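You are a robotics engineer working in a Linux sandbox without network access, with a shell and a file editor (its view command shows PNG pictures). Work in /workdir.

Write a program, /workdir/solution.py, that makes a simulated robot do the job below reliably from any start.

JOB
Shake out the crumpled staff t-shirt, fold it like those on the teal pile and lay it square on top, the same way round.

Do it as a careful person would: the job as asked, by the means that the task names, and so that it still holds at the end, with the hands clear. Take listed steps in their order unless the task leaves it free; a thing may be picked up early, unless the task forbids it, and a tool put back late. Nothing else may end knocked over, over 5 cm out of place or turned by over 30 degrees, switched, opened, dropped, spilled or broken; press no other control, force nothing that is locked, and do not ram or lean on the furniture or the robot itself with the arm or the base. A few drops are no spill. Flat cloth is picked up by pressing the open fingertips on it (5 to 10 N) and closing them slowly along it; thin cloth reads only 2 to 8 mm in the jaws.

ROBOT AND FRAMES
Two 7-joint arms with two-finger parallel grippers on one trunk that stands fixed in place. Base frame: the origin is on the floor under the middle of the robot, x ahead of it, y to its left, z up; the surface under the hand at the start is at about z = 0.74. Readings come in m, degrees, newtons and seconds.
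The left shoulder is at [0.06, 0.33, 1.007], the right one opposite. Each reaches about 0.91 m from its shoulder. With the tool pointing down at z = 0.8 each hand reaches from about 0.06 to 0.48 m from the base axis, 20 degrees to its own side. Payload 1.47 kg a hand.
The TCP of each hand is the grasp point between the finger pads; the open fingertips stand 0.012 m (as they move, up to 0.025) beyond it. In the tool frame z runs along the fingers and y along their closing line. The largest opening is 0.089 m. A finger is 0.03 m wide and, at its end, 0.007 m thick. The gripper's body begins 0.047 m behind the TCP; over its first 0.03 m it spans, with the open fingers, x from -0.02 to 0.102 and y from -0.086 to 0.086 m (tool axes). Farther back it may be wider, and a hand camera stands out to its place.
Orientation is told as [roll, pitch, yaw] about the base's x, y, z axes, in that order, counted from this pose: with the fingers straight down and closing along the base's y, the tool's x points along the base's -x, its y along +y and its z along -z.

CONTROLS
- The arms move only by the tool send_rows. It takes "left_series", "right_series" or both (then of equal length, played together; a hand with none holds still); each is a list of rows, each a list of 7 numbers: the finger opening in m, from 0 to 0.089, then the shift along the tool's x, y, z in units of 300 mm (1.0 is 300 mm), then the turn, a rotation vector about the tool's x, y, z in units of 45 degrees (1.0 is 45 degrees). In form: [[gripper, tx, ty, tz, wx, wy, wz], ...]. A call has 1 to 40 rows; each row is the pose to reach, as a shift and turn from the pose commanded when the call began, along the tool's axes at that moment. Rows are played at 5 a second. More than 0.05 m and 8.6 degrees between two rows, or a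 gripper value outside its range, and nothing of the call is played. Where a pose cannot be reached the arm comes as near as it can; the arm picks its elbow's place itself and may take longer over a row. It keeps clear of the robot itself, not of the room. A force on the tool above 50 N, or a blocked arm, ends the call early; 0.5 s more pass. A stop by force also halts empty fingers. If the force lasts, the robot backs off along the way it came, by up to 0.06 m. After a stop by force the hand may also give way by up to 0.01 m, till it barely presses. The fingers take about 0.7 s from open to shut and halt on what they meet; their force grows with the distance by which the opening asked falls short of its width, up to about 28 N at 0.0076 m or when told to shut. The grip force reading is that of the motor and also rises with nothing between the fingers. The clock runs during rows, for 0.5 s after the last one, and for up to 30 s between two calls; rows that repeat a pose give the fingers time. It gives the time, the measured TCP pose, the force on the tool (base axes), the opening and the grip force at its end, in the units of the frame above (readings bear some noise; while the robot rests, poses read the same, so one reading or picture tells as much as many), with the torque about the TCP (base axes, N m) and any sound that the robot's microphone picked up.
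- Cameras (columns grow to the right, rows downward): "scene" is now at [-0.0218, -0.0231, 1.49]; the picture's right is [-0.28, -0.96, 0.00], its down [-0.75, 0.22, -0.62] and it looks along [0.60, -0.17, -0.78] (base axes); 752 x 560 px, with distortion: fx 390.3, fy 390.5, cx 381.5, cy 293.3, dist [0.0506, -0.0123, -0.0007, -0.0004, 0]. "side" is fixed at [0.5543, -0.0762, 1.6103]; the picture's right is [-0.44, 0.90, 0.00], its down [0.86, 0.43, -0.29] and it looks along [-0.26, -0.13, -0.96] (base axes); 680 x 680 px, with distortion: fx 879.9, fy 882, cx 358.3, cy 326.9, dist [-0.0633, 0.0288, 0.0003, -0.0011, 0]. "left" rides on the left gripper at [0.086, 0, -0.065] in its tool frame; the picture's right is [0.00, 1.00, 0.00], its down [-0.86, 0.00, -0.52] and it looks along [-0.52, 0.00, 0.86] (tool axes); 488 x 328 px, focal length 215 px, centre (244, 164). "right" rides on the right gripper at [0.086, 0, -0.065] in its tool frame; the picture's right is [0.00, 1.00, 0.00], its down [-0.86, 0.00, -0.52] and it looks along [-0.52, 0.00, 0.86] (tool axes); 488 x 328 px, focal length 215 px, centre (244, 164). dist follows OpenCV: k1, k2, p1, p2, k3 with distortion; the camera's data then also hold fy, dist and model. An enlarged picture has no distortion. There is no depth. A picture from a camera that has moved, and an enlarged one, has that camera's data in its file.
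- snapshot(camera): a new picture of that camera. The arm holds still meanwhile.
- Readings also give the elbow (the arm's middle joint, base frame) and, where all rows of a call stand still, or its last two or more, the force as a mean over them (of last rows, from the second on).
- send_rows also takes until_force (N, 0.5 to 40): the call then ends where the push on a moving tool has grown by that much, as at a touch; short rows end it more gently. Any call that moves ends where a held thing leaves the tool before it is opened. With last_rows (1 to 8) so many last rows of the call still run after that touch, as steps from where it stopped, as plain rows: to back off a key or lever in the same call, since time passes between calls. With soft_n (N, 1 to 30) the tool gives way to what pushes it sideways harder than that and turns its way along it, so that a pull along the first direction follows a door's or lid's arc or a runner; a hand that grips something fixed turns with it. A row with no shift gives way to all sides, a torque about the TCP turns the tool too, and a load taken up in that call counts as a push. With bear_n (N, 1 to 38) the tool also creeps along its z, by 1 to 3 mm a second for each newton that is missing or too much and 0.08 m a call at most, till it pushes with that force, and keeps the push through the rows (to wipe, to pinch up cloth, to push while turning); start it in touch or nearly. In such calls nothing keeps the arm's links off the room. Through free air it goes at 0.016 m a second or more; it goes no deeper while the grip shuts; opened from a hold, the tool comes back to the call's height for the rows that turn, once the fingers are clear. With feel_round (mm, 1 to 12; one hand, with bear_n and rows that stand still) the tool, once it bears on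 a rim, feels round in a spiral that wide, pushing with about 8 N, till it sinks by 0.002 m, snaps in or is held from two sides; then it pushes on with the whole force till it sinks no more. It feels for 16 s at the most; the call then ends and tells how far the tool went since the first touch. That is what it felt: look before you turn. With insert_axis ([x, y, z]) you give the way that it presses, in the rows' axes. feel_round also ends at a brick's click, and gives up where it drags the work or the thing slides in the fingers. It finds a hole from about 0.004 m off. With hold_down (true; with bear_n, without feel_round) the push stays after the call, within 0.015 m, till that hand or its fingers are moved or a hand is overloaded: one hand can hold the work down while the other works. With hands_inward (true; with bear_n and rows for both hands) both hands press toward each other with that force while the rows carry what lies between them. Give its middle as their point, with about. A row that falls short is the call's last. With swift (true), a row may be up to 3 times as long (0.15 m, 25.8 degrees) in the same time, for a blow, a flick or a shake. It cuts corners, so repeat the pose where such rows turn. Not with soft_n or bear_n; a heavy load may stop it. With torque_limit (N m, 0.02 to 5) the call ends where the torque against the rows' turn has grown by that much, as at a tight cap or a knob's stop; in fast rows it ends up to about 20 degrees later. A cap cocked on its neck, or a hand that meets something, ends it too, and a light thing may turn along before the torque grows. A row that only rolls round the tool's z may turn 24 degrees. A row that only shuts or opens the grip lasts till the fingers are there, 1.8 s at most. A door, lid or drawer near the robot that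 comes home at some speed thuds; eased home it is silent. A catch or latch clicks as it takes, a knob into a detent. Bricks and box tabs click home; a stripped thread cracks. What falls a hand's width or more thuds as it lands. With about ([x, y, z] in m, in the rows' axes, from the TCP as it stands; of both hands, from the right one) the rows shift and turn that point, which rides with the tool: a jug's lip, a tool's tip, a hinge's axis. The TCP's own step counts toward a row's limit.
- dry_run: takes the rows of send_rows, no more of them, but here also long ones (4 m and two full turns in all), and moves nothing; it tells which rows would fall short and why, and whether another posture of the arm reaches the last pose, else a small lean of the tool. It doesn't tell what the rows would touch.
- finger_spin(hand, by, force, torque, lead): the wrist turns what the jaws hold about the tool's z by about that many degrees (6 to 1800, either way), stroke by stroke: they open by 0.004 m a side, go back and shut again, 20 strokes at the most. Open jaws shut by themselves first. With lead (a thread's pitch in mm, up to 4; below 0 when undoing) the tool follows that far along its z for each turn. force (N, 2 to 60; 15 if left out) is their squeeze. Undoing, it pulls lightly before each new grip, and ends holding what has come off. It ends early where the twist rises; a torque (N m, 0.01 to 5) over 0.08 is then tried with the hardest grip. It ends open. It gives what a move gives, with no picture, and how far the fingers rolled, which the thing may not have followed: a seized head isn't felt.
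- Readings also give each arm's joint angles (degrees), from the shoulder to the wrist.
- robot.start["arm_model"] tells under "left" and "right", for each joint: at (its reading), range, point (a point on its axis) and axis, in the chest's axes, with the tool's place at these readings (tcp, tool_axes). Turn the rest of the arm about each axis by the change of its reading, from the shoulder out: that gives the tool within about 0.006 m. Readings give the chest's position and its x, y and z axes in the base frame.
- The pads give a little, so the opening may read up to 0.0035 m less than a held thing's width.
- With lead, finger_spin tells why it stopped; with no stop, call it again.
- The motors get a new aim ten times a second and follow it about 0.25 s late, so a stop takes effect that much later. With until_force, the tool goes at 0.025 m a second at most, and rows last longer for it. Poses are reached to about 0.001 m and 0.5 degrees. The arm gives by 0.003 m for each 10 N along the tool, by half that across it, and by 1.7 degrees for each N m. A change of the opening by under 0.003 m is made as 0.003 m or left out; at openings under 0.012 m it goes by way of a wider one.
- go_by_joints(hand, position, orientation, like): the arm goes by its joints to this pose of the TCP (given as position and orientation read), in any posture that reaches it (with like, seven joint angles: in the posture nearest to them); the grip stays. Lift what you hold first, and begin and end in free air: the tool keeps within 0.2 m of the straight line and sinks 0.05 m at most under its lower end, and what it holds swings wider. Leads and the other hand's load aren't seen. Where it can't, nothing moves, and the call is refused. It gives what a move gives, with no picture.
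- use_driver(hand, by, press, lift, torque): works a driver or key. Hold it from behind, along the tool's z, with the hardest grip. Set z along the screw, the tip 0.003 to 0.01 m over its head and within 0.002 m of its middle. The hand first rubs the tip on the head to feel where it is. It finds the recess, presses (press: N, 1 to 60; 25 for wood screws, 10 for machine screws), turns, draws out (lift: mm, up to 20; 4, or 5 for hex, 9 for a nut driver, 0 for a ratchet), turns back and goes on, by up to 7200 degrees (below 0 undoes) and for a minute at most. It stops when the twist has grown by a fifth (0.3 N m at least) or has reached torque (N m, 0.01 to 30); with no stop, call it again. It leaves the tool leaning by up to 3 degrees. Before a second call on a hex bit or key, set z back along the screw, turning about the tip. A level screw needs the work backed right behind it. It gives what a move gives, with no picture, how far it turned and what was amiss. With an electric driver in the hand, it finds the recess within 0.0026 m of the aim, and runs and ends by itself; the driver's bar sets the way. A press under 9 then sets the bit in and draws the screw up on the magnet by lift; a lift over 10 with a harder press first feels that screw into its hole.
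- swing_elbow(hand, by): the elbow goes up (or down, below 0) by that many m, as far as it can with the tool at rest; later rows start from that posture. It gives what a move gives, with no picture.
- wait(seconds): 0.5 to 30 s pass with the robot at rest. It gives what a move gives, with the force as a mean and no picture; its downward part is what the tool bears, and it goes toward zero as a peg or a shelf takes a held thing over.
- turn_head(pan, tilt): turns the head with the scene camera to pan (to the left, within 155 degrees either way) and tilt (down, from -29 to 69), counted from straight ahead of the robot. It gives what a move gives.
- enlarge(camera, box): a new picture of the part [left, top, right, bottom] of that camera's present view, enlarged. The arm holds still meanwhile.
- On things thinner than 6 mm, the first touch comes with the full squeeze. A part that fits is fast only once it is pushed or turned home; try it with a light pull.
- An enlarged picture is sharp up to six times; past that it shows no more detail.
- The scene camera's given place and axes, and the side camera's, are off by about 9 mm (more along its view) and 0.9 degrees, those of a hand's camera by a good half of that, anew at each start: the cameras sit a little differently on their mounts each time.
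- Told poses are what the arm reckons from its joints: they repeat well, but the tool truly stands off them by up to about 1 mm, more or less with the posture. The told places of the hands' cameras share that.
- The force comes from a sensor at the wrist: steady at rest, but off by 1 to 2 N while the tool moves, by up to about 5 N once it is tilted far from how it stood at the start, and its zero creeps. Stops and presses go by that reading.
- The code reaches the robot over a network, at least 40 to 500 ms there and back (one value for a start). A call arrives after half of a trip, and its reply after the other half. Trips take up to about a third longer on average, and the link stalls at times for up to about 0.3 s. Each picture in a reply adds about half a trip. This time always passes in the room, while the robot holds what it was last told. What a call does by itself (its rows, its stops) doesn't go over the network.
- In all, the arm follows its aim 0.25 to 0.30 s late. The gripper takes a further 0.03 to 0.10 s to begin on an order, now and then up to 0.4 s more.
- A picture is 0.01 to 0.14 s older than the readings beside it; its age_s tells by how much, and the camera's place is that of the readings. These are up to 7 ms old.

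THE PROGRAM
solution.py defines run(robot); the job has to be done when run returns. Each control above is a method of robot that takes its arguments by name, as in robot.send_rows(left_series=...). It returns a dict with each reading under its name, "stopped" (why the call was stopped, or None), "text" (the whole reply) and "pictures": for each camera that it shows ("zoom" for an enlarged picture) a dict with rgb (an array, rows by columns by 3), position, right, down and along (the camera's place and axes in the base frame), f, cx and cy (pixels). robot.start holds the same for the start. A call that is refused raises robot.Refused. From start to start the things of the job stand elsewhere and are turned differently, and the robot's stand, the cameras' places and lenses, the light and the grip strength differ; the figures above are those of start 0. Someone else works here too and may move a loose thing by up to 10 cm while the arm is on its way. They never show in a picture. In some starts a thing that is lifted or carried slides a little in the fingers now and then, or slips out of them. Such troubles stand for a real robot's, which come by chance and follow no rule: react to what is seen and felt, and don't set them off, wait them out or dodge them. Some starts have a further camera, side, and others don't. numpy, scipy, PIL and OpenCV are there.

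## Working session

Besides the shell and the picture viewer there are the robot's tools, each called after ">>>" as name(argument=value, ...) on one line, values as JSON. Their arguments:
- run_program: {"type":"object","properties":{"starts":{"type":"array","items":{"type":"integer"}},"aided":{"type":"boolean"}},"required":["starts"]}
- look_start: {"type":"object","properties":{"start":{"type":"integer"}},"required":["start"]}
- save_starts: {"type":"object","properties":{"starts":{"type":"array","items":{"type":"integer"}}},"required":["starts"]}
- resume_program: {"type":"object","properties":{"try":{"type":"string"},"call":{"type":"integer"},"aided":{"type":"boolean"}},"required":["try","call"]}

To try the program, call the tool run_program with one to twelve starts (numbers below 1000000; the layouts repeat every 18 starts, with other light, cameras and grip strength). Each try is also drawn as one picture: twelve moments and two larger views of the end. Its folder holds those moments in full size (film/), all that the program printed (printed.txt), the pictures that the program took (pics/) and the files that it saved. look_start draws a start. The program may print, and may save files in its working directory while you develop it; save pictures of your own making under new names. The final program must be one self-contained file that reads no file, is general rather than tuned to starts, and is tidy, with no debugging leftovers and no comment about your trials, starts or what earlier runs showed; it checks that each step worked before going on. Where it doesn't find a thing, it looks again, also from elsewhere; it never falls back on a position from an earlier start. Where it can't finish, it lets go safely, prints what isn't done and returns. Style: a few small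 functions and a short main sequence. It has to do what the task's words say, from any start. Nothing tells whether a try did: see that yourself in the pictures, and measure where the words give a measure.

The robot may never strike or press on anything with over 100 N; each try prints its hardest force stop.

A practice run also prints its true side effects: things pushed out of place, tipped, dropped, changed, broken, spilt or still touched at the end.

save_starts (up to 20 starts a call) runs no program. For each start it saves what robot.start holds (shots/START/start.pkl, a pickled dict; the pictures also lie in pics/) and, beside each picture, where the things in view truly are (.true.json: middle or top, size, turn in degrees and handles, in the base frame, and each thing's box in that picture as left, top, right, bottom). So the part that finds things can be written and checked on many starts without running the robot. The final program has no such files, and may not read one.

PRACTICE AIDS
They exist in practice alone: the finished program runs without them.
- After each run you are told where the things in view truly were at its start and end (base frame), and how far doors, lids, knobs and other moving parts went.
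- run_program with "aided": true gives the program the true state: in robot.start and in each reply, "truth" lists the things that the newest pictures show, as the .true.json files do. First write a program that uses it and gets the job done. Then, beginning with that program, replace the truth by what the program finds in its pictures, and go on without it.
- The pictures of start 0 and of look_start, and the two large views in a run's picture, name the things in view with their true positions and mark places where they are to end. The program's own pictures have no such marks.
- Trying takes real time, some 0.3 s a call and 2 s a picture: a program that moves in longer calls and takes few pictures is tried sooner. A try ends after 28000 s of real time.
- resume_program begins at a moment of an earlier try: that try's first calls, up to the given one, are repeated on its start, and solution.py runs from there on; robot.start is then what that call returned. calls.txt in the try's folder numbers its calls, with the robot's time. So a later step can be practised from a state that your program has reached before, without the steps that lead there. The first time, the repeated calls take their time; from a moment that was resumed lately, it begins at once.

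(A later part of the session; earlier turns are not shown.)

View /workdir/dev/m.png

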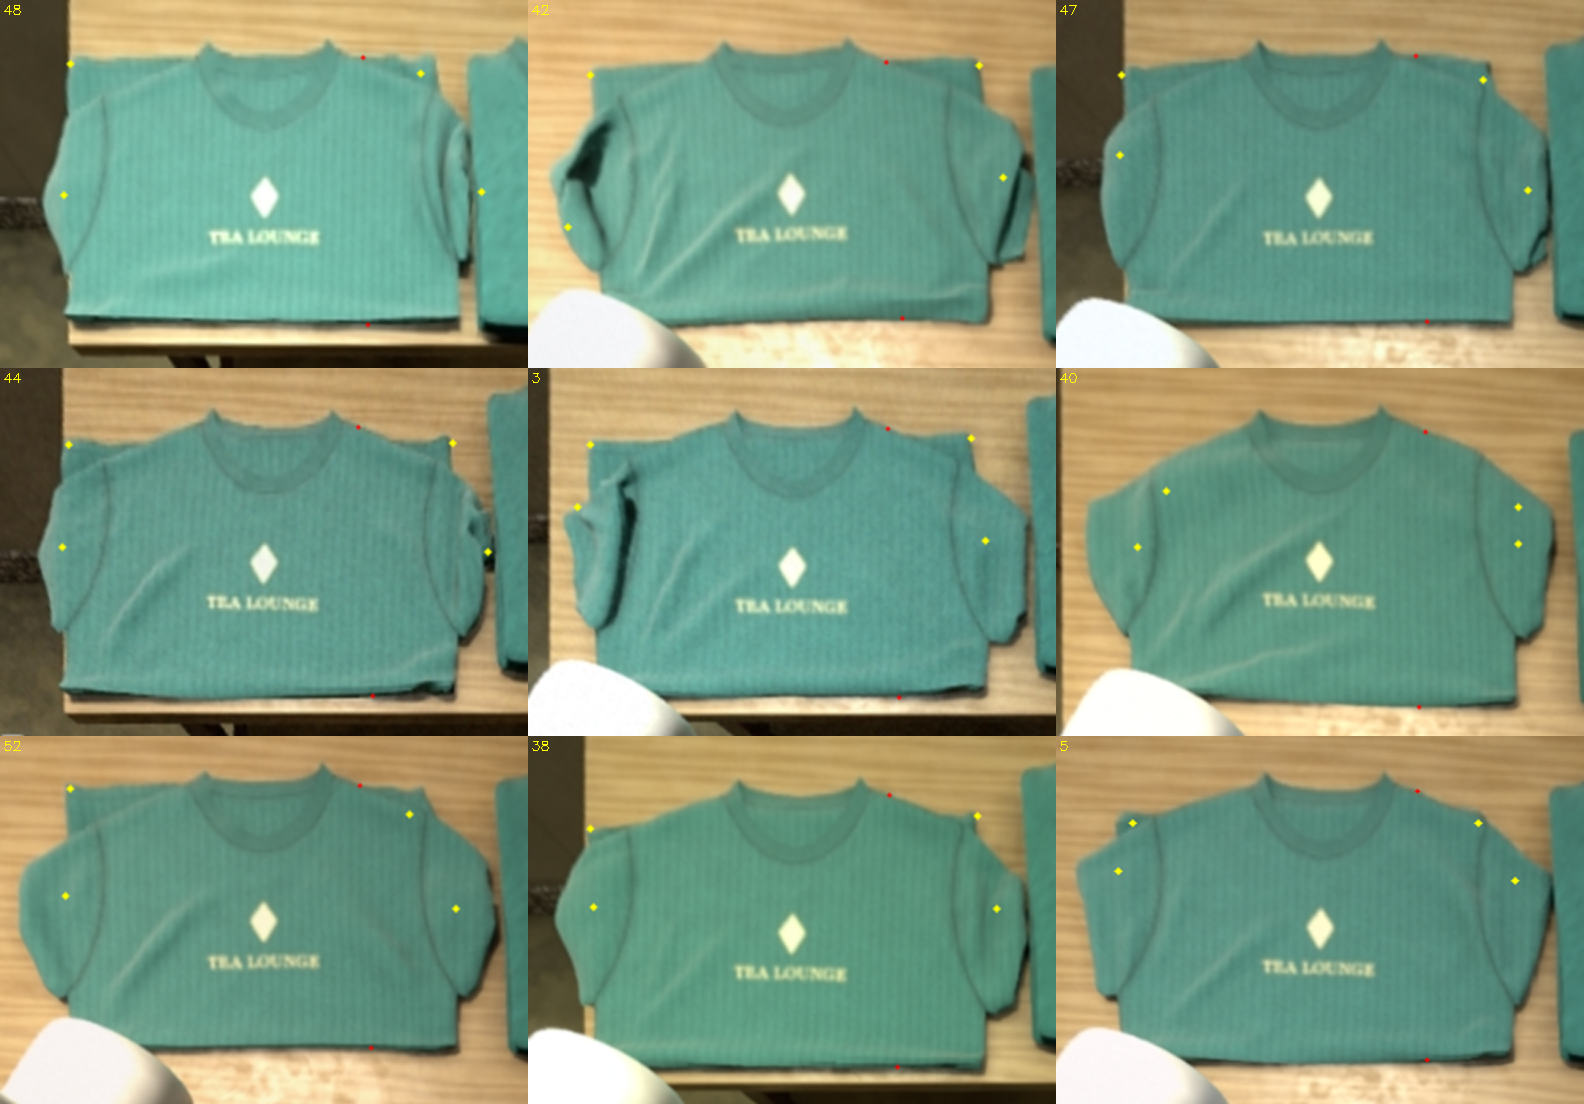

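```bash
cd /workdir && wc -l dev/*.py && cat dev/head.py dev/see.py
```

```text
    23 dev/dbg.py
    17 dev/e1.py
    43 dev/e2.py
    62 dev/e3.py
    72 dev/e4.py
    10 dev/e5.py
    16 dev/e6.py
    15 dev/e7.py
    16 dev/e8.py
    28 dev/fake.py
    33 dev/fake2.py
    13 dev/fin.py
    28 dev/geo.py
    11 dev/head.py
    28 dev/k1.py
    26 dev/kv.py
    16 dev/lib.py
    62 dev/lib0.py
   116 dev/lib1.py
    14 dev/mont.py
   161 dev/rig.py
   122 dev/rig_old.py
   188 dev/see.py
   126 dev/see_old.py
   256 dev/steps.py
   216 dev/steps5.py
   231 dev/steps6.py
    26 dev/t1.py
    14 dev/tops.py
  1989 total
import cv2
import numpy as np
from scipy import interpolate, ndimage, optimize
from scipy.spatial.transform import Rotation as Rot, Slerp

HANDS = ("left", "right")
SIDE = {"left": 1, "right": -1}
SHOULDER = {hand: np.array([0.06, 0.33 * SIDE[hand], 1.007]) for hand in HANDS}
DOWN = Rot.from_matrix(np.diag([-1.0, 1.0, -1.0]))
ARM_LENGTH, WRIST_OFFSET, WRIST_LENGTH, FINGERTIP = 0.635, 0.076, 0.247, 0.024
TABLE_Z = 0.74

# ---------------------------------------------------------------- seeing
CELL = 0.002
MAP_X, MAP_Y = np.meshgrid(np.arange(0.1, 1.15, CELL), np.arange(-0.95, 0.95, CELL), indexing="ij")
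HALF_OUTLINE = np.array([(0, 0.017), (0.04, 0.013), (0.076, 0.0), (0.096, 0.023), (0.203, 0.061),
                         (0.367, 0.178), (0.285, 0.305), (0.239, 0.284), (0.239, 0.695)])


def project(pic, points):
    d = np.asarray(points) - pic["position"]
    depth = np.maximum(d @ pic["along"], 1e-3)
    x, y = d @ pic["right"] / depth, d @ pic["down"] / depth
    if pic.get("dist") is not None:
        k1, k2, p1, p2, k3 = pic["dist"]
        r2 = np.minimum(x * x + y * y, 3)
        k = 1 + r2 * (k1 + r2 * (k2 + r2 * k3))
        x, y = x * k + 2 * p1 * x * y + p2 * (r2 + 2 * x * x), y * k + 2 * p2 * x * y + p1 * (r2 + 2 * y * y)
    return np.stack([pic["f"] * x + pic["cx"], pic.get("fy", pic["f"]) * y + pic["cy"]], -1)


def corrected(pic, error):
    axes = np.stack([pic["right"], pic["down"], pic["along"]], 1)
    right, down, along = (axes @ Rot.from_rotvec(error[3:]).as_matrix()).T
    return dict(pic, position=pic["position"] + axes @ error[:3], right=right, down=down, along=along)


def top_view(pic, z):
    uv = project(pic, np.stack([MAP_X, MAP_Y, np.full_like(MAP_X, z)], -1)).astype(np.float32)
    return cv2.remap(np.ascontiguousarray(pic["rgb"]), uv, None, cv2.INTER_LINEAR).astype(np.float32)


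def tint(rgb):
    rgb = cv2.GaussianBlur(rgb.astype(np.float32), (0, 0), 0.8)
    return (rgb[..., 1] - rgb[..., 0]) / (rgb[..., 1] + rgb[..., 0] + 20)


def places(mask):
    return np.stack([MAP_X[mask], MAP_Y[mask]], 1)


def sample(image, points):
    points = np.asarray(points)
    index = [(points[..., 0] - MAP_X[0, 0]) / CELL, (points[..., 1] - MAP_Y[0, 0]) / CELL]
    return ndimage.map_coordinates(image, np.reshape(index, (2, -1)), float, order=1, mode="nearest").reshape(points.shape[:-1])


def signed_distance(mask):
    return (ndimage.distance_transform_edt(~mask) - ndimage.distance_transform_edt(mask) + mask - 0.5) * CELL


def blobs(mask, least):
    labels, n = ndimage.label(ndimage.binary_opening(mask, iterations=1))
    sizes = np.bincount(labels.ravel())[1:] * CELL ** 2
    return [ndimage.binary_fill_holes(labels == i + 1) for i in np.argsort(-sizes) if sizes[i] > least]


def unit(degrees):
    return np.stack([np.cos(np.radians(degrees)), np.sin(np.radians(degrees))], -1)


def heading(v):
    return np.degrees(np.arctan2(v[1], v[0]))


def on_table(frame, uv):
    """frame = (x, y, heading of v); u points 90 degrees to the left of v."""
    frame, uv = np.asarray(frame), np.asarray(uv, float)
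    return frame[..., :2] + uv[..., :1] * unit(frame[..., 2] + 90) + uv[..., 1:] * unit(frame[..., 2])


def in_frame(frame, points):
    return (points - frame[:2]) @ np.stack([unit(frame[2] + 90), unit(frame[2])], 1)


def outline():
    """Points round the flat shirt, 5 mm apart, and their outward normals."""
    corners = np.vstack([HALF_OUTLINE, HALF_OUTLINE[::-1] * (-1, 1)])
    points, normals = [], []
    for a, b in zip(corners, corners[1:]):
        length = np.linalg.norm(b - a)
        for share in np.arange(0.0025, length, 0.005) / length:
            points.append(a + share * (b - a))
            normals.append(unit(heading(b - a) - 90))
    return np.array(points), np.array(normals)


EDGE, NORMAL = outline()
U, V = EDGE.T


def edge_gaps(distance, frames, part):
    """How far each point of a part of the outline lies from a like-facing edge of the cloth."""
    frames = np.asarray(frames)[..., None, :]
    on, inside, outside = (sample(distance, on_table(frames, EDGE[part] + out * NORMAL[part])) - out for out in (0, -0.02, 0.02))
    return abs(on) + 0.3 * np.maximum(inside, 0) + 0.3 * np.maximum(-outside, 0)


def refine(distance, frame, part):
    def miss(step):
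        return np.r_[np.minimum(edge_gaps(distance, frame + step * (1, 1, 100), part), 0.025), 0.1 * step]
    def slope(step):
        return np.stack([miss(step + e) - miss(step - e) for e in 0.0005 * np.eye(3)], 1) / 0.001
    fit = optimize.least_squares(miss, np.zeros(3), slope, loss="cauchy", f_scale=0.005, x_scale=0.01, max_nfev=20)
    return frame + fit.x * (1, 1, 100)


def fit_part(mask, anchor, part, headings):
    """The frame, with a point of the outline on the cloth's edge, in which a part of the outline fits best."""
    distance = signed_distance(mask)
    rim = places(mask & ~ndimage.binary_erosion(mask))
    rim = rim[np.unique(np.round(rim / 0.008), axis=0, return_index=True)[1]]
    frames = np.array([(*(point - anchor * unit(turn)), turn) for point in rim for turn in headings])
    rough = np.minimum(edge_gaps(distance, frames, np.flatnonzero(part)[::4]), 0.02).mean(1)
    fits = [refine(distance, frame, part) for frame in frames[np.argsort(rough)[:30]]]
    gaps = np.minimum(edge_gaps(distance, fits, part), 0.03).mean(1)
    return fits[np.argmin(gaps)], gaps.min()


def run_of(mask, start, direction):
    """How far a mask reaches from a point in a direction."""
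    steps = np.arange(0, 0.7, 0.0005)
    return steps[np.argmin(sample(mask, start + steps[:, None] * unit(direction)) > 0.5)]


def table_edges(pic, inside):
    """Near, far and left edge of the table top round a point on it."""
    view = top_view(pic, TABLE_Z)
    bare = ndimage.binary_erosion(tint(view) < 0.04, iterations=5) & view.any(2)
    light = np.where(bare, np.log(view.sum(2) + 30), np.nan)
    i, j = ((inside - (MAP_X[0, 0], MAP_Y[0, 0])) / CELL).astype(int)

    def run_length(strip):
        fall = np.ma.median(np.ma.masked_invalid(strip[:-6] - strip[6:]), axis=1).filled(0)
        return CELL * (np.argmax(fall > 0.5 * fall.max()) + 5)
    across = light[:, j - 150:j + 150]
    near, far = inside[0] - run_length(across[i::-1]), inside[0] + run_length(across[i:])
    along = light[(MAP_X[:, 0] > near + 0.1) & (MAP_X[:, 0] < far - 0.1), j:]
    return near, far, inside[1] + run_length(along.T)


def side_of(mask, middle, direction, half):
    """Distance from a point to the straight side of a mask that faces a direction, and the way it truly faces."""
    across = np.linspace(-half, half, 16)
    reach = np.array([run_of(mask, middle + offset * unit(direction + 90), direction) for offset in across])
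    return np.median(reach), direction - np.degrees(np.arctan(np.median(reach[8:] - reach[:8]) / (across[8] - across[0])))


def pile_top(pic, z, frame, size=None):
    """Frame (v toward the robot) and size of the pile's top. With the size known, its left side may be covered."""
    mask = ndimage.binary_fill_holes(tint(top_view(pic, z)) > 0.06)
    shrink = (pic["position"][2] - z) / (pic["position"][2] - TABLE_Z)
    for _ in range(3):
        sides = [side_of(mask, frame[:2], frame[2] + turn, half) for turn, half in ((-90, 0.12), (90, 0.12), (180, 0.09), (0, 0.09))]
        edges = np.array([-1, 1, -1, 1]) * [reach for reach, _ in sides]
        foot = (edges - (1 - shrink) * in_frame(frame, pic["position"][:2]).repeat(2)) / shrink
        left, right, far, near = np.where(abs(foot) < abs(edges), foot, edges)
        left = left if size is None else right - size[0]
        frame = np.r_[on_table(frame, ((left + right) / 2, (far + near) / 2)), sides[1][1] - 90]
    return frame, np.array([right - left, near - far])


def finger_offset(pic, tcp, axes, opening):
    """Where the fingertips are seen in an enlarged picture, less where they should be, in pixels; and how clearly."""
    tip = 0.012 - 0.042 + np.sqrt(0.055 ** 2 - (opening / 2 - 0.009) ** 2) - 0.001
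    grey = np.log(cv2.GaussianBlur(pic["rgb"].astype(np.float32).mean(2), (0, 0), 1) + 25)
    shapes = []
    for length in (0.02, 0.035):
        shape = np.zeros(grey.shape, np.uint8)
        for side in (1, -1):
            box = [(x, side * (opening / 2 + y), tip - z) for x in (-0.015, 0.015) for y in (0, 0.007) for z in (0, length)]
            cv2.fillConvexPoly(shape, cv2.convexHull(np.round(project(pic, tcp + box @ axes.T)).astype(np.int32)), 1)
        shapes.append(shape)
    disc = cv2.getStructuringElement(cv2.MORPH_ELLIPSE, (11, 11))
    outside = (cv2.dilate(shapes[0], disc) > shapes[1]).astype(np.float32)
    inside = (shapes[0] > cv2.erode(shapes[1], disc)).astype(np.float32)
    x, y, w, h = cv2.boundingRect((outside + inside).astype(np.uint8))
    kernel = (outside / outside.sum() - inside / inside.sum())[y:y + h, x:x + w]
    _, contrast, _, at = cv2.minMaxLoc(cv2.matchTemplate(grey, kernel, cv2.TM_CCORR))
    return np.subtract(at, (x, y)), contrast


def camera_error(sightings):
    """Shift and turn of the head camera on its mount, from (picture, point, pixel) triples."""
    def miss(error):
        off = [(project(corrected(pic, error), point) - pixel) / pic["f"] / 0.0015 for pic, point, pixel in sightings]
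        return np.r_[np.ravel(off), error / [0.009, 0.009, 0.015, 0.016, 0.016, 0.016]]
    fit = optimize.least_squares(miss, np.zeros(6), loss="soft_l1", x_scale=0.01)
    return fit.x, abs(fit.fun[:-6]).max()
```

```bash
cd /workdir && cat dev/rig.py
```

```text
# ---------------------------------------------------------------- moving
class Setback(Exception):
    """A step did not work; the shirt has to be looked at afresh."""


def bearing(hand, point):
    return heading(np.asarray(point)[:2] - SHOULDER[hand][:2])


def lean_for(hand, tip, fingers=(0, 0, -1)):
    """Least outward lean of the fingers with which the arm reaches a fingertip point, and how far it then falls short."""
    leans = Rot.from_rotvec(np.outer(np.radians(np.arange(0, 130, 0.25)), [*unit(bearing(hand, tip) - 90), 0]))
    z = leans.apply(fingers)
    to_shoulder = SHOULDER[hand] - (tip - (WRIST_LENGTH + FINGERTIP) * z)
    along = (to_shoulder * z).sum(1)
    stretch = np.hypot(along, np.linalg.norm(to_shoulder - along[:, None] * z, axis=1) - WRIST_OFFSET)
    limit = max(np.interp(tip[2], [0.8, 1.1], [ARM_LENGTH, ARM_LENGTH - 0.045]), stretch.min() + 0.012)
    best = np.argmax(stretch <= limit)
    return leans[best], stretch[best] - ARM_LENGTH


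def lean_aside(hand, point, forward=0):
    """Least sideways lean of the fingers with which the arm reaches a point on the table."""
    for aside in np.arange(0, 46, 3) * np.sign(point[1] - SHOULDER[hand][1]):
        fingers = Rot.from_rotvec([aside, -forward, 0], degrees=True).apply([0, 0, -1])
        if lean_for(hand, np.r_[point, TABLE_Z], fingers)[0].magnitude() < 0.02:
            break
    return aside


def tool_pose(hand, state):
    axes = Rot.from_rotvec([state[6], -state[5], 0], degrees=True) * Rot.from_euler("z", state[3], degrees=True) * DOWN
    axes = lean_for(hand, state[:3], axes.apply([0, 0, 1]))[0] * axes
    return state[:3] - axes.apply([0, 0, FINGERTIP]), axes


class Rig:
    """The robot, steered by a state (fingertip x, y, z, yaw, opening, lean to x, lean to y) for each hand."""

    def __init__(self, robot):
        self.robot, self.reading = robot, robot.start
        self.state = {}
        self.camera_error = np.zeros(6)

    def call(self, name, **arguments):
        reply = getattr(self.robot, name)(**arguments)
        if "left_position" in reply:
            self.reading = reply
        return reply

    def pose(self, hand):
        turn = Rot.from_euler("xyz", self.reading[hand + "_orientation"], degrees=True)
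        return np.array(self.reading[hand + "_position"]), turn * DOWN

    def tip(self, hand):
        tcp, axes = self.pose(hand)
        return tcp + axes.apply([0, 0, FINGERTIP])

    def span(self):
        return np.linalg.norm(self.tip("left") - self.tip("right"))

    def play(self, paths, **options):
        """Send absolute poses (tcp, axes, opening); True if a touch that was asked for ended them."""
        for first in range(0, len(next(iter(paths.values()))), 40):
            series = {}
            for hand, path in paths.items():
                origin, axes = self.pose(hand)
                series[hand + "_series"] = [
                    [float(opening), *(axes.inv().apply(tcp - origin) / 0.3).tolist(),
                     *((axes.inv() * turn).as_rotvec() / (np.pi / 4)).tolist()]
                    for tcp, turn, opening in path[first:first + 40]]
            stopped = self.call("send_rows", **series, **options)["stopped"]
            for hand, path in paths.items():
                goal, _, opening = path[first:first + 40][-1]
                if opening == 0 and self.reading[hand + "_opening"] < 0.001:
                    stopped = f"the {hand} hand holds no cloth"
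                elif not stopped and "bear_n" not in options and np.linalg.norm(self.pose(hand)[0] - goal) > 0.025:
                    stopped = f"the {hand} hand fell short"
            if stopped:
                for hand in paths:
                    self.state[hand][:3] = self.tip(hand)
                if "until_force" not in options or "as was asked" not in stopped:
                    raise Setback(stopped)
                return True
        return False

    def move(self, ways, step=0.046, hold=0, **options):
        """Go through waypoints in straight lines, the hands in step. None or a short waypoint keeps a value."""
        paths = {hand: [(*self.pose(hand), self.state[hand][4])] for hand in ways}
        for leg, length in enumerate(np.broadcast_to(step, max(map(len, ways.values())))):
            ends = {}
            for hand, way in ways.items():
                goal = list(way[min(leg, len(way) - 1)]) + [None] * 7
                ends[hand] = np.array([old if new is None else new for old, new in zip(self.state[hand], goal)])
            rows = self.rows_between(ends, {hand: path[-1] for hand, path in paths.items()}, length, options.get("swift"))
            for hand in ways:
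                paths[hand] += rows[hand]
            self.state.update(ends)
        return self.play({hand: path[1:] + path[-1:] * hold for hand, path in paths.items()}, **options)

    def rows_between(self, ends, firsts, step, swift):
        """Poses from the present states to the ends, spaced evenly within the limits of a row."""
        share = np.linspace(0, 1, 41)
        curves, effort = {}, np.full(40, 1e-6)
        for hand, end in ends.items():
            states = np.linspace(self.state[hand], end, 41)
            poses = [firsts[hand][:2]] + [tool_pose(hand, state) for state in states[1:]]
            tcps, turns = np.array([p[0] for p in poses]), Rot.concatenate([p[1] for p in poses])
            curves[hand] = interpolate.interp1d(share, np.c_[tcps, states[:, 4]], axis=0), Slerp(share, turns)
            effort = np.max([effort, np.linalg.norm(np.diff(tcps, axis=0), axis=1) / step,
                             (turns[:-1].inv() * turns[1:]).magnitude() / np.radians(23 if swift else 7.8)], 0)
        total = np.r_[0, np.cumsum(effort)]
        at = np.interp(np.linspace(0, total[-1], int(np.ceil(total[-1])) + 1)[1:], total, share)
        return {hand: [(line(t)[:3], turn(t), np.clip(line(t)[3], 0, 0.089)) for t in at]
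                for hand, (line, turn) in curves.items()}

    def grip(self, hands, openings, sweep=None, **options):
        """Work the fingers; with sweep, each hand moves along it so that one finger stays in place."""
        paths, each = {}, openings
        for hand in hands:
            openings = each[hand] if isinstance(each, dict) else each
            (tcp, axes), shift = self.pose(hand), np.r_[sweep[hand], 0] if sweep else 0
            paths[hand] = [(tcp + shift * (openings[0] - opening) / 2, axes, opening) for opening in openings]
            self.state[hand][4] = openings[-1]
        self.play(paths, **options)
        for hand in hands:
            self.state[hand][:3] = self.tip(hand)

    def by_joints(self, hand, position, orientation, yaw):
        """Go to a pose in the posture with the elbow upright."""
        side, turn = SIDE[hand], bearing(hand, position)
        self.call("go_by_joints", hand=hand, position=position, orientation=orientation,
                  like=[-side * turn, -33, 0, 125, 0, 90, side * (yaw - 180 - turn)])

    def home(self):
        for hand, side in SIDE.items():
            self.by_joints(hand, [0.35, 0.45 * side, 1.1], [0, 0, 180], 180)
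            self.state[hand] = np.array([*self.tip(hand), 180, 0.089, 0, 0])

    def untwist(self, hands):
        for hand in hands:
            if abs(self.reading[hand + "_joint angles"][2]) > 20:
                try:
                    self.by_joints(hand, self.reading[hand + "_position"], self.reading[hand + "_orientation"], self.state[hand][3])
                except self.robot.Refused:
                    log("untwist refused", hand)

    def park(self, hands=HANDS):
        self.move({hand: [(None, None, max(self.state[hand][2], 0.88)),
                          (max(self.state[hand][0], 0.35), None, max(self.state[hand][2], 0.92)),
                          (0.22, 0.6 * SIDE[hand], 1.08, 180 + 30 * SIDE[hand], 0.05, 0, 0)] for hand in hands})
        self.untwist(hands)

    def look(self):
        return corrected(self.call("snapshot", camera="scene")["pictures"]["scene"], self.camera_error)

    def zoom(self, pic, point, half_width):
        u, v = project(pic, point)
        box = [int(u - half_width), int(v - 0.75 * half_width), int(u + half_width), int(v + 0.75 * half_width)]
        return self.call("enlarge", camera="scene", box=box)["pictures"]["zoom"]
```

```bash
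cd /workdir && cat dev/steps.py dev/dbg.py dev/e8.py
```

```text
# ---------------------------------------------------------------- steps
def calibrate(rig, pic):
    """Find how the head camera sits on its mount by looking at the fingertips."""
    sightings = []
    for x, y in ((0.34, 0.2), (0.58, 0.2)):
        rig.move({hand: [(x, y * side, 0.93, 180 + 25 * side, 0.089)] for hand, side in SIDE.items()})
        for hand in HANDS:
            tcp, axes = rig.pose(hand)
            zoom = rig.zoom(pic, rig.tip(hand), 60)
            offset, contrast = finger_offset(zoom, tcp, axes.as_matrix(), rig.reading[hand + "_opening"])
            log("cal", offset, contrast)
            if contrast > 0.15:
                sightings.append((zoom, rig.tip(hand), project(zoom, rig.tip(hand)) + offset))
    error, miss = camera_error(sightings)
    log("camera", error, miss, len(sightings))
    if abs(error).max() < 0.06:
        rig.camera_error = error


class Scene:
    """The table's edges and the pile."""

    def __init__(self, rig):
        pic = keep("scene", rig.look())
        self.top = TABLE_Z + 0.039
        found = blobs(tint(top_view(pic, self.top)) > 0.06, 0.01)[:2]
        pile, heap = sorted(found, key=lambda mask: places(mask)[:, 1].mean())
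        self.pile, self.size = pile_top(pic, self.top, np.r_[places(pile).mean(0), 180])
        self.near, self.far, self.left = table_edges(pic, places(heap).mean(0))
        self.right = self.pile[1] + self.size[0] / 2 + 0.01
        self.home = self.pile.copy()
        self.work = np.array([np.clip(self.pile[0], 0.45, 0.56), np.interp(self.pile[0], [0.41, 0.61], [-0.18, -0.25])])
        log("scene", self.pile, self.size, self.near, self.far, self.left)

    def cloth(self, pic, z=TABLE_Z + 0.004):
        view = top_view(pic, z)
        teal = tint(view) > 0.06
        found = blobs(teal & (MAP_Y > self.right + 0.005) & (MAP_Y < self.left + 0.1), 0.005)
        if not found:
            raise Setback("no shirt in view")
        return found[0], found[0] & ~teal


def pair(x, y, z, span, turn=0.0, yaw=(180, 180), lean=0):
    """Waypoints for both hands, a span apart on a line that is turned from the y axis."""
    return {hand: (*(np.array([x, y]) + SIDE[hand] * span / 2 * unit(turn + 90)), z, yaw[i] + turn, None, lean, 0)
            for i, hand in enumerate(HANDS)}


def together(rig, *pairs, **options):
    return rig.move({hand: [both[hand] for both in pairs] for hand in HANDS}, **options)


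def jaw_yaw(hand, point, closing):
    """Yaw whose jaws close along the given heading, or across the lean where the tool has to lean."""
    middle = 180 + bearing(hand, point)
    if lean_for(hand, np.array([*point, TABLE_Z]))[0].magnitude() > 0.03:
        return middle
    return middle + (closing - middle) % 180 - 90


def pinch(rig, spots, width=0.05, z=TABLE_Z + 0.012, force=7, sweep=None):
    """spots: for each hand (point, yaw, lean to x, lean to y)."""
    width = width if isinstance(width, dict) else dict.fromkeys(spots, width)
    rig.move({hand: [(max(point[0], 0.36), point[1], z + 0.12, yaw, width[hand], *lean)] for hand, (point, yaw, *lean) in spots.items()})
    rig.untwist(spots)
    rig.move({hand: [(*point, z + 0.04), (None, None, z)] for hand, (point, *_) in spots.items()})
    shares = np.array([1] * 4 + [0.66, 0.33, 0] if sweep is None else [1] * 4 + list(np.linspace(1, 0, 7)) + [0, 0])
    rig.grip(spots, {hand: shares * width[hand] for hand in spots}, sweep, bear_n=force)


def loose_tip(mask):
    disc = cv2.getStructuringElement(cv2.MORPH_ELLIPSE, (41, 41))
    core = cv2.morphologyEx(mask.astype(np.uint8), cv2.MORPH_OPEN, disc) > 0
    return places(mask)[np.argmax(ndimage.distance_transform_edt(~core)[mask])]


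def tip_spot(hand, mask, tip, depth=0.022):
    """Where and how to pinch just inside a tip of the cloth."""
    points = places(mask)
    tip = points[np.argmin(np.linalg.norm(points - tip, axis=1))]
    inward = points[np.linalg.norm(points - tip, axis=1) < 0.05].mean(0) - tip
    point = tip + depth * inward / np.linalg.norm(inward)
    return point, jaw_yaw(hand, point, heading(inward) + 90), 0, 0


def take(rig, scene, hand, choose, tag):
    """Pinch the tip of the cloth that choose picks from its mask; after a miss, look again and pinch farther in."""
    for depth in (0.022, 0.032, 0.045):
        mask, _ = scene.cloth(keep(tag, rig.look()))
        try:
            return pinch(rig, {hand: tip_spot(hand, mask, choose(mask), depth)})
        except Setback as reason:
            log("missed", reason)
            rig.grip([hand], [0.05])
            rig.park([hand])
    raise Setback(f"the {hand} hand gets no hold on the shirt")


def farthest(*weighted):
    """Chooses the point of a mask that is farthest from some (weight, point) pairs."""
    def choose(mask):
        points = places(mask)
        return points[np.argmax(sum(weight * np.linalg.norm(points - point[:2], axis=1) for weight, point in weighted))]
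    return choose


def draw_out(rig, scene):
    """Hang the shirt from the left hand, lay it out as a rope and take its other end."""
    high = np.array([max(scene.near + 0.15, 0.42), scene.right + 0.17, 1.53])
    while lean_for("left", high)[1] > -0.01:
        high[1] += 0.01
    x, y, z = high
    rig.move({"left": [(None, None, max(rig.state["left"][2], 0.95)), (x, y + 0.2, 1.3, 180, None, 0, 0), high]})
    rig.move({"left": [(x, y + 0.02, z - 0.07), high] * 2}, step=0.08, swift=True, hold=3)
    rig.move({"left": [(x, y + 0.1, z - 0.07), (x, y + 0.68, 0.9)]})
    take(rig, scene, "right", farthest((1, rig.tip("left"))), "rope")


def shake_out(rig, scene):
    """Stretch the shirt between the hands, shake it and draw it away onto the table; gives the span it had."""
    x, y, z = max(scene.near + 0.18, 0.42), scene.right + 0.43, TABLE_Z + 0.55
    span = min(rig.span() - 0.02, 0.7)
    rig.move({hand: [(None, None, 0.9), pair(x, y, z, span)[hand]] for hand in HANDS})
    together(rig, pair(x, y, z, 0.82), until_force=3.5)
    span = rig.span() - 0.015
    log("span", span)
    together(rig, *[pair(x + dx, y, z + dx / 2, span - 0.02) for dx in (0.06, -0.06) * 2 + (0,)], step=0.14, swift=True)
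    end = max(scene.near + 0.45, 0.8)
    start = max(end - 0.58, 0.26)
    together(rig, pair(start, y, z - 0.005, span), pair(start + 0.14, y, z - 0.08, span),
             pair(end - 0.04, y, TABLE_Z + 0.06, span, lean=30), pair(end, y, TABLE_Z + 0.018, span, lean=30))
    return span


def spread(rig, scene):
    """Work the shirt until its body lies flat with the hem near; gives the frame of the body."""
    for attempt in range(1):
        take(rig, scene, "left", loose_tip, "lay")
        draw_out(rig, scene)
        if shake_out(rig, scene) > 0.71:
            hem_corner = rig.tip("right")
            rig.grip(["right"], [0.06])
            rig.park(["right"])
            take(rig, scene, "right", farthest((1, rig.tip("left")), (0.6, hem_corner)), "diag")
            shake_out(rig, scene)
        rig.grip(HANDS, [0.06])
        rig.park()
        mask, _ = scene.cloth(keep("lay", rig.look()))
        frame, gap = fit_part(mask, 0.695, V > 0.485, range(150, 211, 3))
        seam = max(0.11 + run_of(~mask, on_table(frame, (u, 0.585)), frame[2] + 180) for u in (0.256, -0.256))
        log("hem", frame, gap, seam)
        if gap < 0.008:
            return np.r_[on_table(frame, (0, 0 if seam > 0.39 else 0.41 - seam)), frame[2]]
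    raise Setback("the shirt does not come to lie flat")


def fold_in_half(rig, scene, frame, P):
    """Lift the shirt by its side seams at half length and lay it down doubled, the collar far and on top."""
    yaw, turn = (270, 90), frame[2] - 180
    left, right = on_table(frame, [(-0.22, P["mid"]), (0.22, P["mid"])])
    pinch(rig, {"left": (left, yaw[0] + turn, 0, 0), "right": (right, yaw[1] + turn, 0, 0)}, width=0.04)
    span, (x, y) = rig.span() + 0.004, (left + right) / 2
    fold, aim = max(scene.near + 0.015, 0.26), min(scene.work[1] + 0.44, scene.left - 0.25)
    start = min(fold + 0.52, 0.855, scene.far - 0.11)

    def at(x, height, slack=0):
        return pair(x, aim, TABLE_Z + height, span - slack, 0, yaw)
    together(rig, pair(x, y, TABLE_Z + 0.1, span, turn, yaw), at(0.62, 0.45))
    together(rig, *[at(0.62 + dx, 0.45 + dx / 2, 0.01) for dx in (0.04, -0.04, 0)], step=0.1, swift=True, hold=3)
    down = [at(start - 0.15, 0.295), at(fold + 0.06, 0.055), at(fold + 0.012, 0.015)]
    if P["still"]:
        together(rig, at(start - 0.03, 0.41), at(start, 0.39), step=[0.035, 0.015], hold=6)
        keep("hang", rig.look())
        together(rig, *down, step=[P["step"], min(P["step"], 0.046), 0.03], swift=P["step"] > 0.046)
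    else:
        together(rig, at(start, 0.39), *down, step=[0.04, P["step"], 0.046, 0.03], swift=P["step"] > 0.046)
    rig.grip(HANDS, [0.04])
    rig.park()
    log("half target", fold, aim, start)


def slide_pile(rig, scene, goal):
    """Push the pile sideways with the right hand's open fingers."""
    way = goal - scene.pile[:2]
    side = np.sign(way[1])
    way[0] = np.clip(way[0], -0.15 * abs(way[1]), 0.15 * abs(way[1]))
    step = way / abs(way[1])
    touch = scene.pile[:2] + (0.012, 0) - (scene.size[0] / 2 + 0.025) * step

    def at(point, height=0):
        aside = lean_aside("right", point)
        return *point, TABLE_Z - 0.007 + 0.0003 * abs(aside) + height, 180 - 90 * side, 0.089, 0, aside
    rig.move({"right": [at(touch - 0.03 * step, 0.16)]})
    rig.untwist(["right"])
    rig.move({"right": [at(touch - 0.03 * step)]})
    rig.move({"right": [at(touch + share * way) for share in (0.3, 0.6, 1)]}, step=0.025)
    rig.move({"right": [at(touch + way - 0.02 * step, height) for height in (0.003, 0.16)]})
    rig.park(["right"])
    scene.pile[:2] += way


def find_pile(rig, scene, tag):
    pic = keep(tag, rig.look())
    scene.pile, _ = pile_top(pic, scene.top, scene.pile, scene.size)
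    scene.right = scene.pile[1] + scene.size[0] / 2 + 0.01
    log("pile", scene.pile)
    return pic


def side_line(scene, pic, P):
    """The ends of the line along which the doubled shirt's right side is to be folded under."""
    mask, printed = scene.cloth(pic, TABLE_Z + 0.006)
    inner = printed & ndimage.binary_erosion(mask, iterations=10)
    log("print", inner.sum())
    middle = np.median(places(inner), axis=0) if inner.sum() > 20 else places(mask).mean(0)
    frame = np.r_[middle, side_of(mask, middle, 180, 0.15)[1]]
    ends = []
    for u, turn in zip(P["u"], (0, 180)):
        point = on_table(frame, (u, 0))
        ends.append(point + run_of(mask, point, frame[2] + turn) * unit(frame[2] + turn))
    log("line", frame, *ends)
    return ends, frame[2] - 180


def fold_sides(rig, scene, ends, along, P):
    """Hang the doubled shirt from that line and drape it on the pile so that both sides come to lie under the middle."""
    inward = unit(along)
    near, far = ends[0] + P["inset"] * inward, ends[1] - (P["bite"] - P["w"] / 2) * inward
    aside = lean_aside("right", far)
    log("aside", aside)
    yaw = P["yaw"]
    pinch(rig, {"left": (near, yaw + along, 0, 0), "right": (far, 270 + along, 0, aside)}, {"left": P["wn"], "right": P["w"]},
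          TABLE_Z + 0.016, P["f"], {"left": P["sweep"] * inward, "right": -inward})
    span, inset = (rig.tip("right") - rig.tip("left"))[:2] @ inward + P["pull"], (rig.tip("left")[:2] - ends[0]) @ inward
    rig.move({hand: [(None, None, TABLE_Z + 0.06)] for hand in HANDS}, step=0.025)
    keep("up", rig.look())
    v = scene.size[1] / 2 - inset

    def at(u, height, left, right):
        return {"left": (*on_table(scene.pile, (u, v)), scene.top + height, scene.pile[2] - 180 + yaw, None, 0, -left),
                "right": (*on_table(scene.pile, (u + P["u"][1] - P["u"][0], v - span)), scene.top + height, scene.pile[2] + 90, None, 0, right)}
    u = in_frame(scene.pile, near)[0]
    together(rig, at(u - 0.08, 0.25, 15, 25), at(u, 0.52, 30, 30))
    if P["shakes2"]:
        together(rig, *[at(u + du, 0.52 - du / 2, 30, 30) for du in (0.04, -0.04) * 2 + (0,)], step=0.1, swift=True, hold=3)
    pic = keep("hang2", rig.look())
    land = P["land"]
    together(rig, at(land + 0.12, 0.49, 55, 60), step=0.035, hold=3)
    together(rig, at(land, 0.376, 40, 45), at(land - 0.135, 0.25, 25, 30), at(P["end"] - 0.05, 0.07, 22, 33),
             at(P["end"], 0.025, P["ll"], 33), step=0.025)
    keep("down", rig.look())
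    rig.grip(HANDS, [0.03])
    rig.move({hand: [(None, None, scene.top + 0.1), (None, scene.pile[1] + 0.1 + 0.1 * SIDE[hand], 1.0)] for hand in HANDS})
    rig.park()

# ---- development logging
import time, pickle, traceback
LOG=open('log.txt','w')
def log(*a): print(*[np.round(x,3).tolist() if isinstance(x,(np.ndarray,float)) else x for x in a],file=LOG,flush=True)
_call=Rig.call; _T=[time.time(),0]
def _dcall(s,name,**kw):
    r=_call(s,name,**kw); _T[1]+=1; q=s.reading
    log(_T[1],name,q.get('clock'),'r%.0f'%(time.time()-_T[0]),*[f"| {h[0]} {np.round(s.tip(h),3).tolist()} F{q[h+'_force']} o{q[h+'_opening']}" for h in HANDS],(r.get('stopped') or '')[:90]); _T[0]=time.time()
    for l in r['text'].split('\n'):
        if 'short' in l or 'reach' in l: log('   !!',l,q['left_joint angles'],q['right_joint angles'])
    if r.get('truth'): s.truth=r['truth']
    if name=='snapshot' and r.get('truth'):
        for S in r['truth']:
            if 'staff' in S['name']: log('   TRUE',S['own_corners'],S['neck'],S['lies_open'],S['top_z'])
    return r
Rig.call=_dcall
def keep(tag,pic):
    log('KEEP',tag); d=dict(pic); d['rgb']=cv2.imencode('.png',np.ascontiguousarray(pic['rgb']))[1]; pickle.dump(d,open(f'k{_T[1]:03d}_{tag}.pkl','wb')); return pic
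HEAPS={(0.521, -0.181): 0, (0.449, 0.064): 1, (0.503, -0.037): 2, (0.511, -0.049): 3, (0.467, 0.002): 4, (0.495, 0.028): 5, (0.416, 0.263): 6, (0.506, -0.197): 7, (0.634, -0.169): 8, (0.536, -0.155): 9, (0.464, 0.168): 10, (0.472, -0.066): 11, (0.654, -0.165): 12, (0.557, -0.032): 13, (0.562, -0.162): 14, (0.597, -0.154): 15, (0.493, 0.122): 16, (0.632, -0.175): 17}
def layout(robot):
    c=[x for x in robot.start['truth'] if 'staff' in x['name']][0]['centre'][:2]
    return min(HEAPS.items(),key=lambda kv:np.hypot(*np.subtract(kv[0],c)))[1]
def run(robot):
    g=Rig(robot); k=layout(robot); L=[4,11,6,16,2,9,8,12,5,1,3,13]; i=L.index(k)
    N=[(180,.015,.04,0),(180,.015,.03,0),(180,.008,.05,0),(90,.002,.035,1),(180,.022,.04,0),(180,.015,.055,0),(180,.015,.04,0),(180,.012,.04,0),(135,.012,.04,0),(90,.008,.04,0),(180,.015,.04,0),(180,.01,.035,0)][i]
    P=dict(zip(('yaw','inset','wn','sweep'),N),mid=(0.355,0.35,0.355,0.345)[i%4],still=1,step=(.035,.08)[i//2%2],shakes2=i%2,land=(-0.005,-0.02,0.01)[i%3],pull=(0.003,0.008)[i//3%2],
           bite=(.045,.04,.045,.035)[i%4],f=7,u=(0.132,0.122),end=0.112,ll=20)
    P['w']=P['bite']+0.015
    log(k,P)
    try:
        g.home(); g.call('turn_head',pan=0,tilt=56); calibrate(g,g.look()); g.park()
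        sc=Scene(g)
        fr=spread(g,sc); fold_in_half(g,sc,fr,P); keep('half',g.look())
        slide_pile(g,sc,sc.work); pic=find_pile(g,sc,'pushed')
        fold_sides(g,sc,*side_line(sc,pic,P),P)
        pic=keep('done',g.look()); keep('dz',corrected(g.zoom(pic,[*sc.pile[:2],sc.top],115),g.camera_error))
    except Exception as e:
        log(traceback.format_exc()); print('EXC',repr(e)[:150]); keep('exc',g.look())
```

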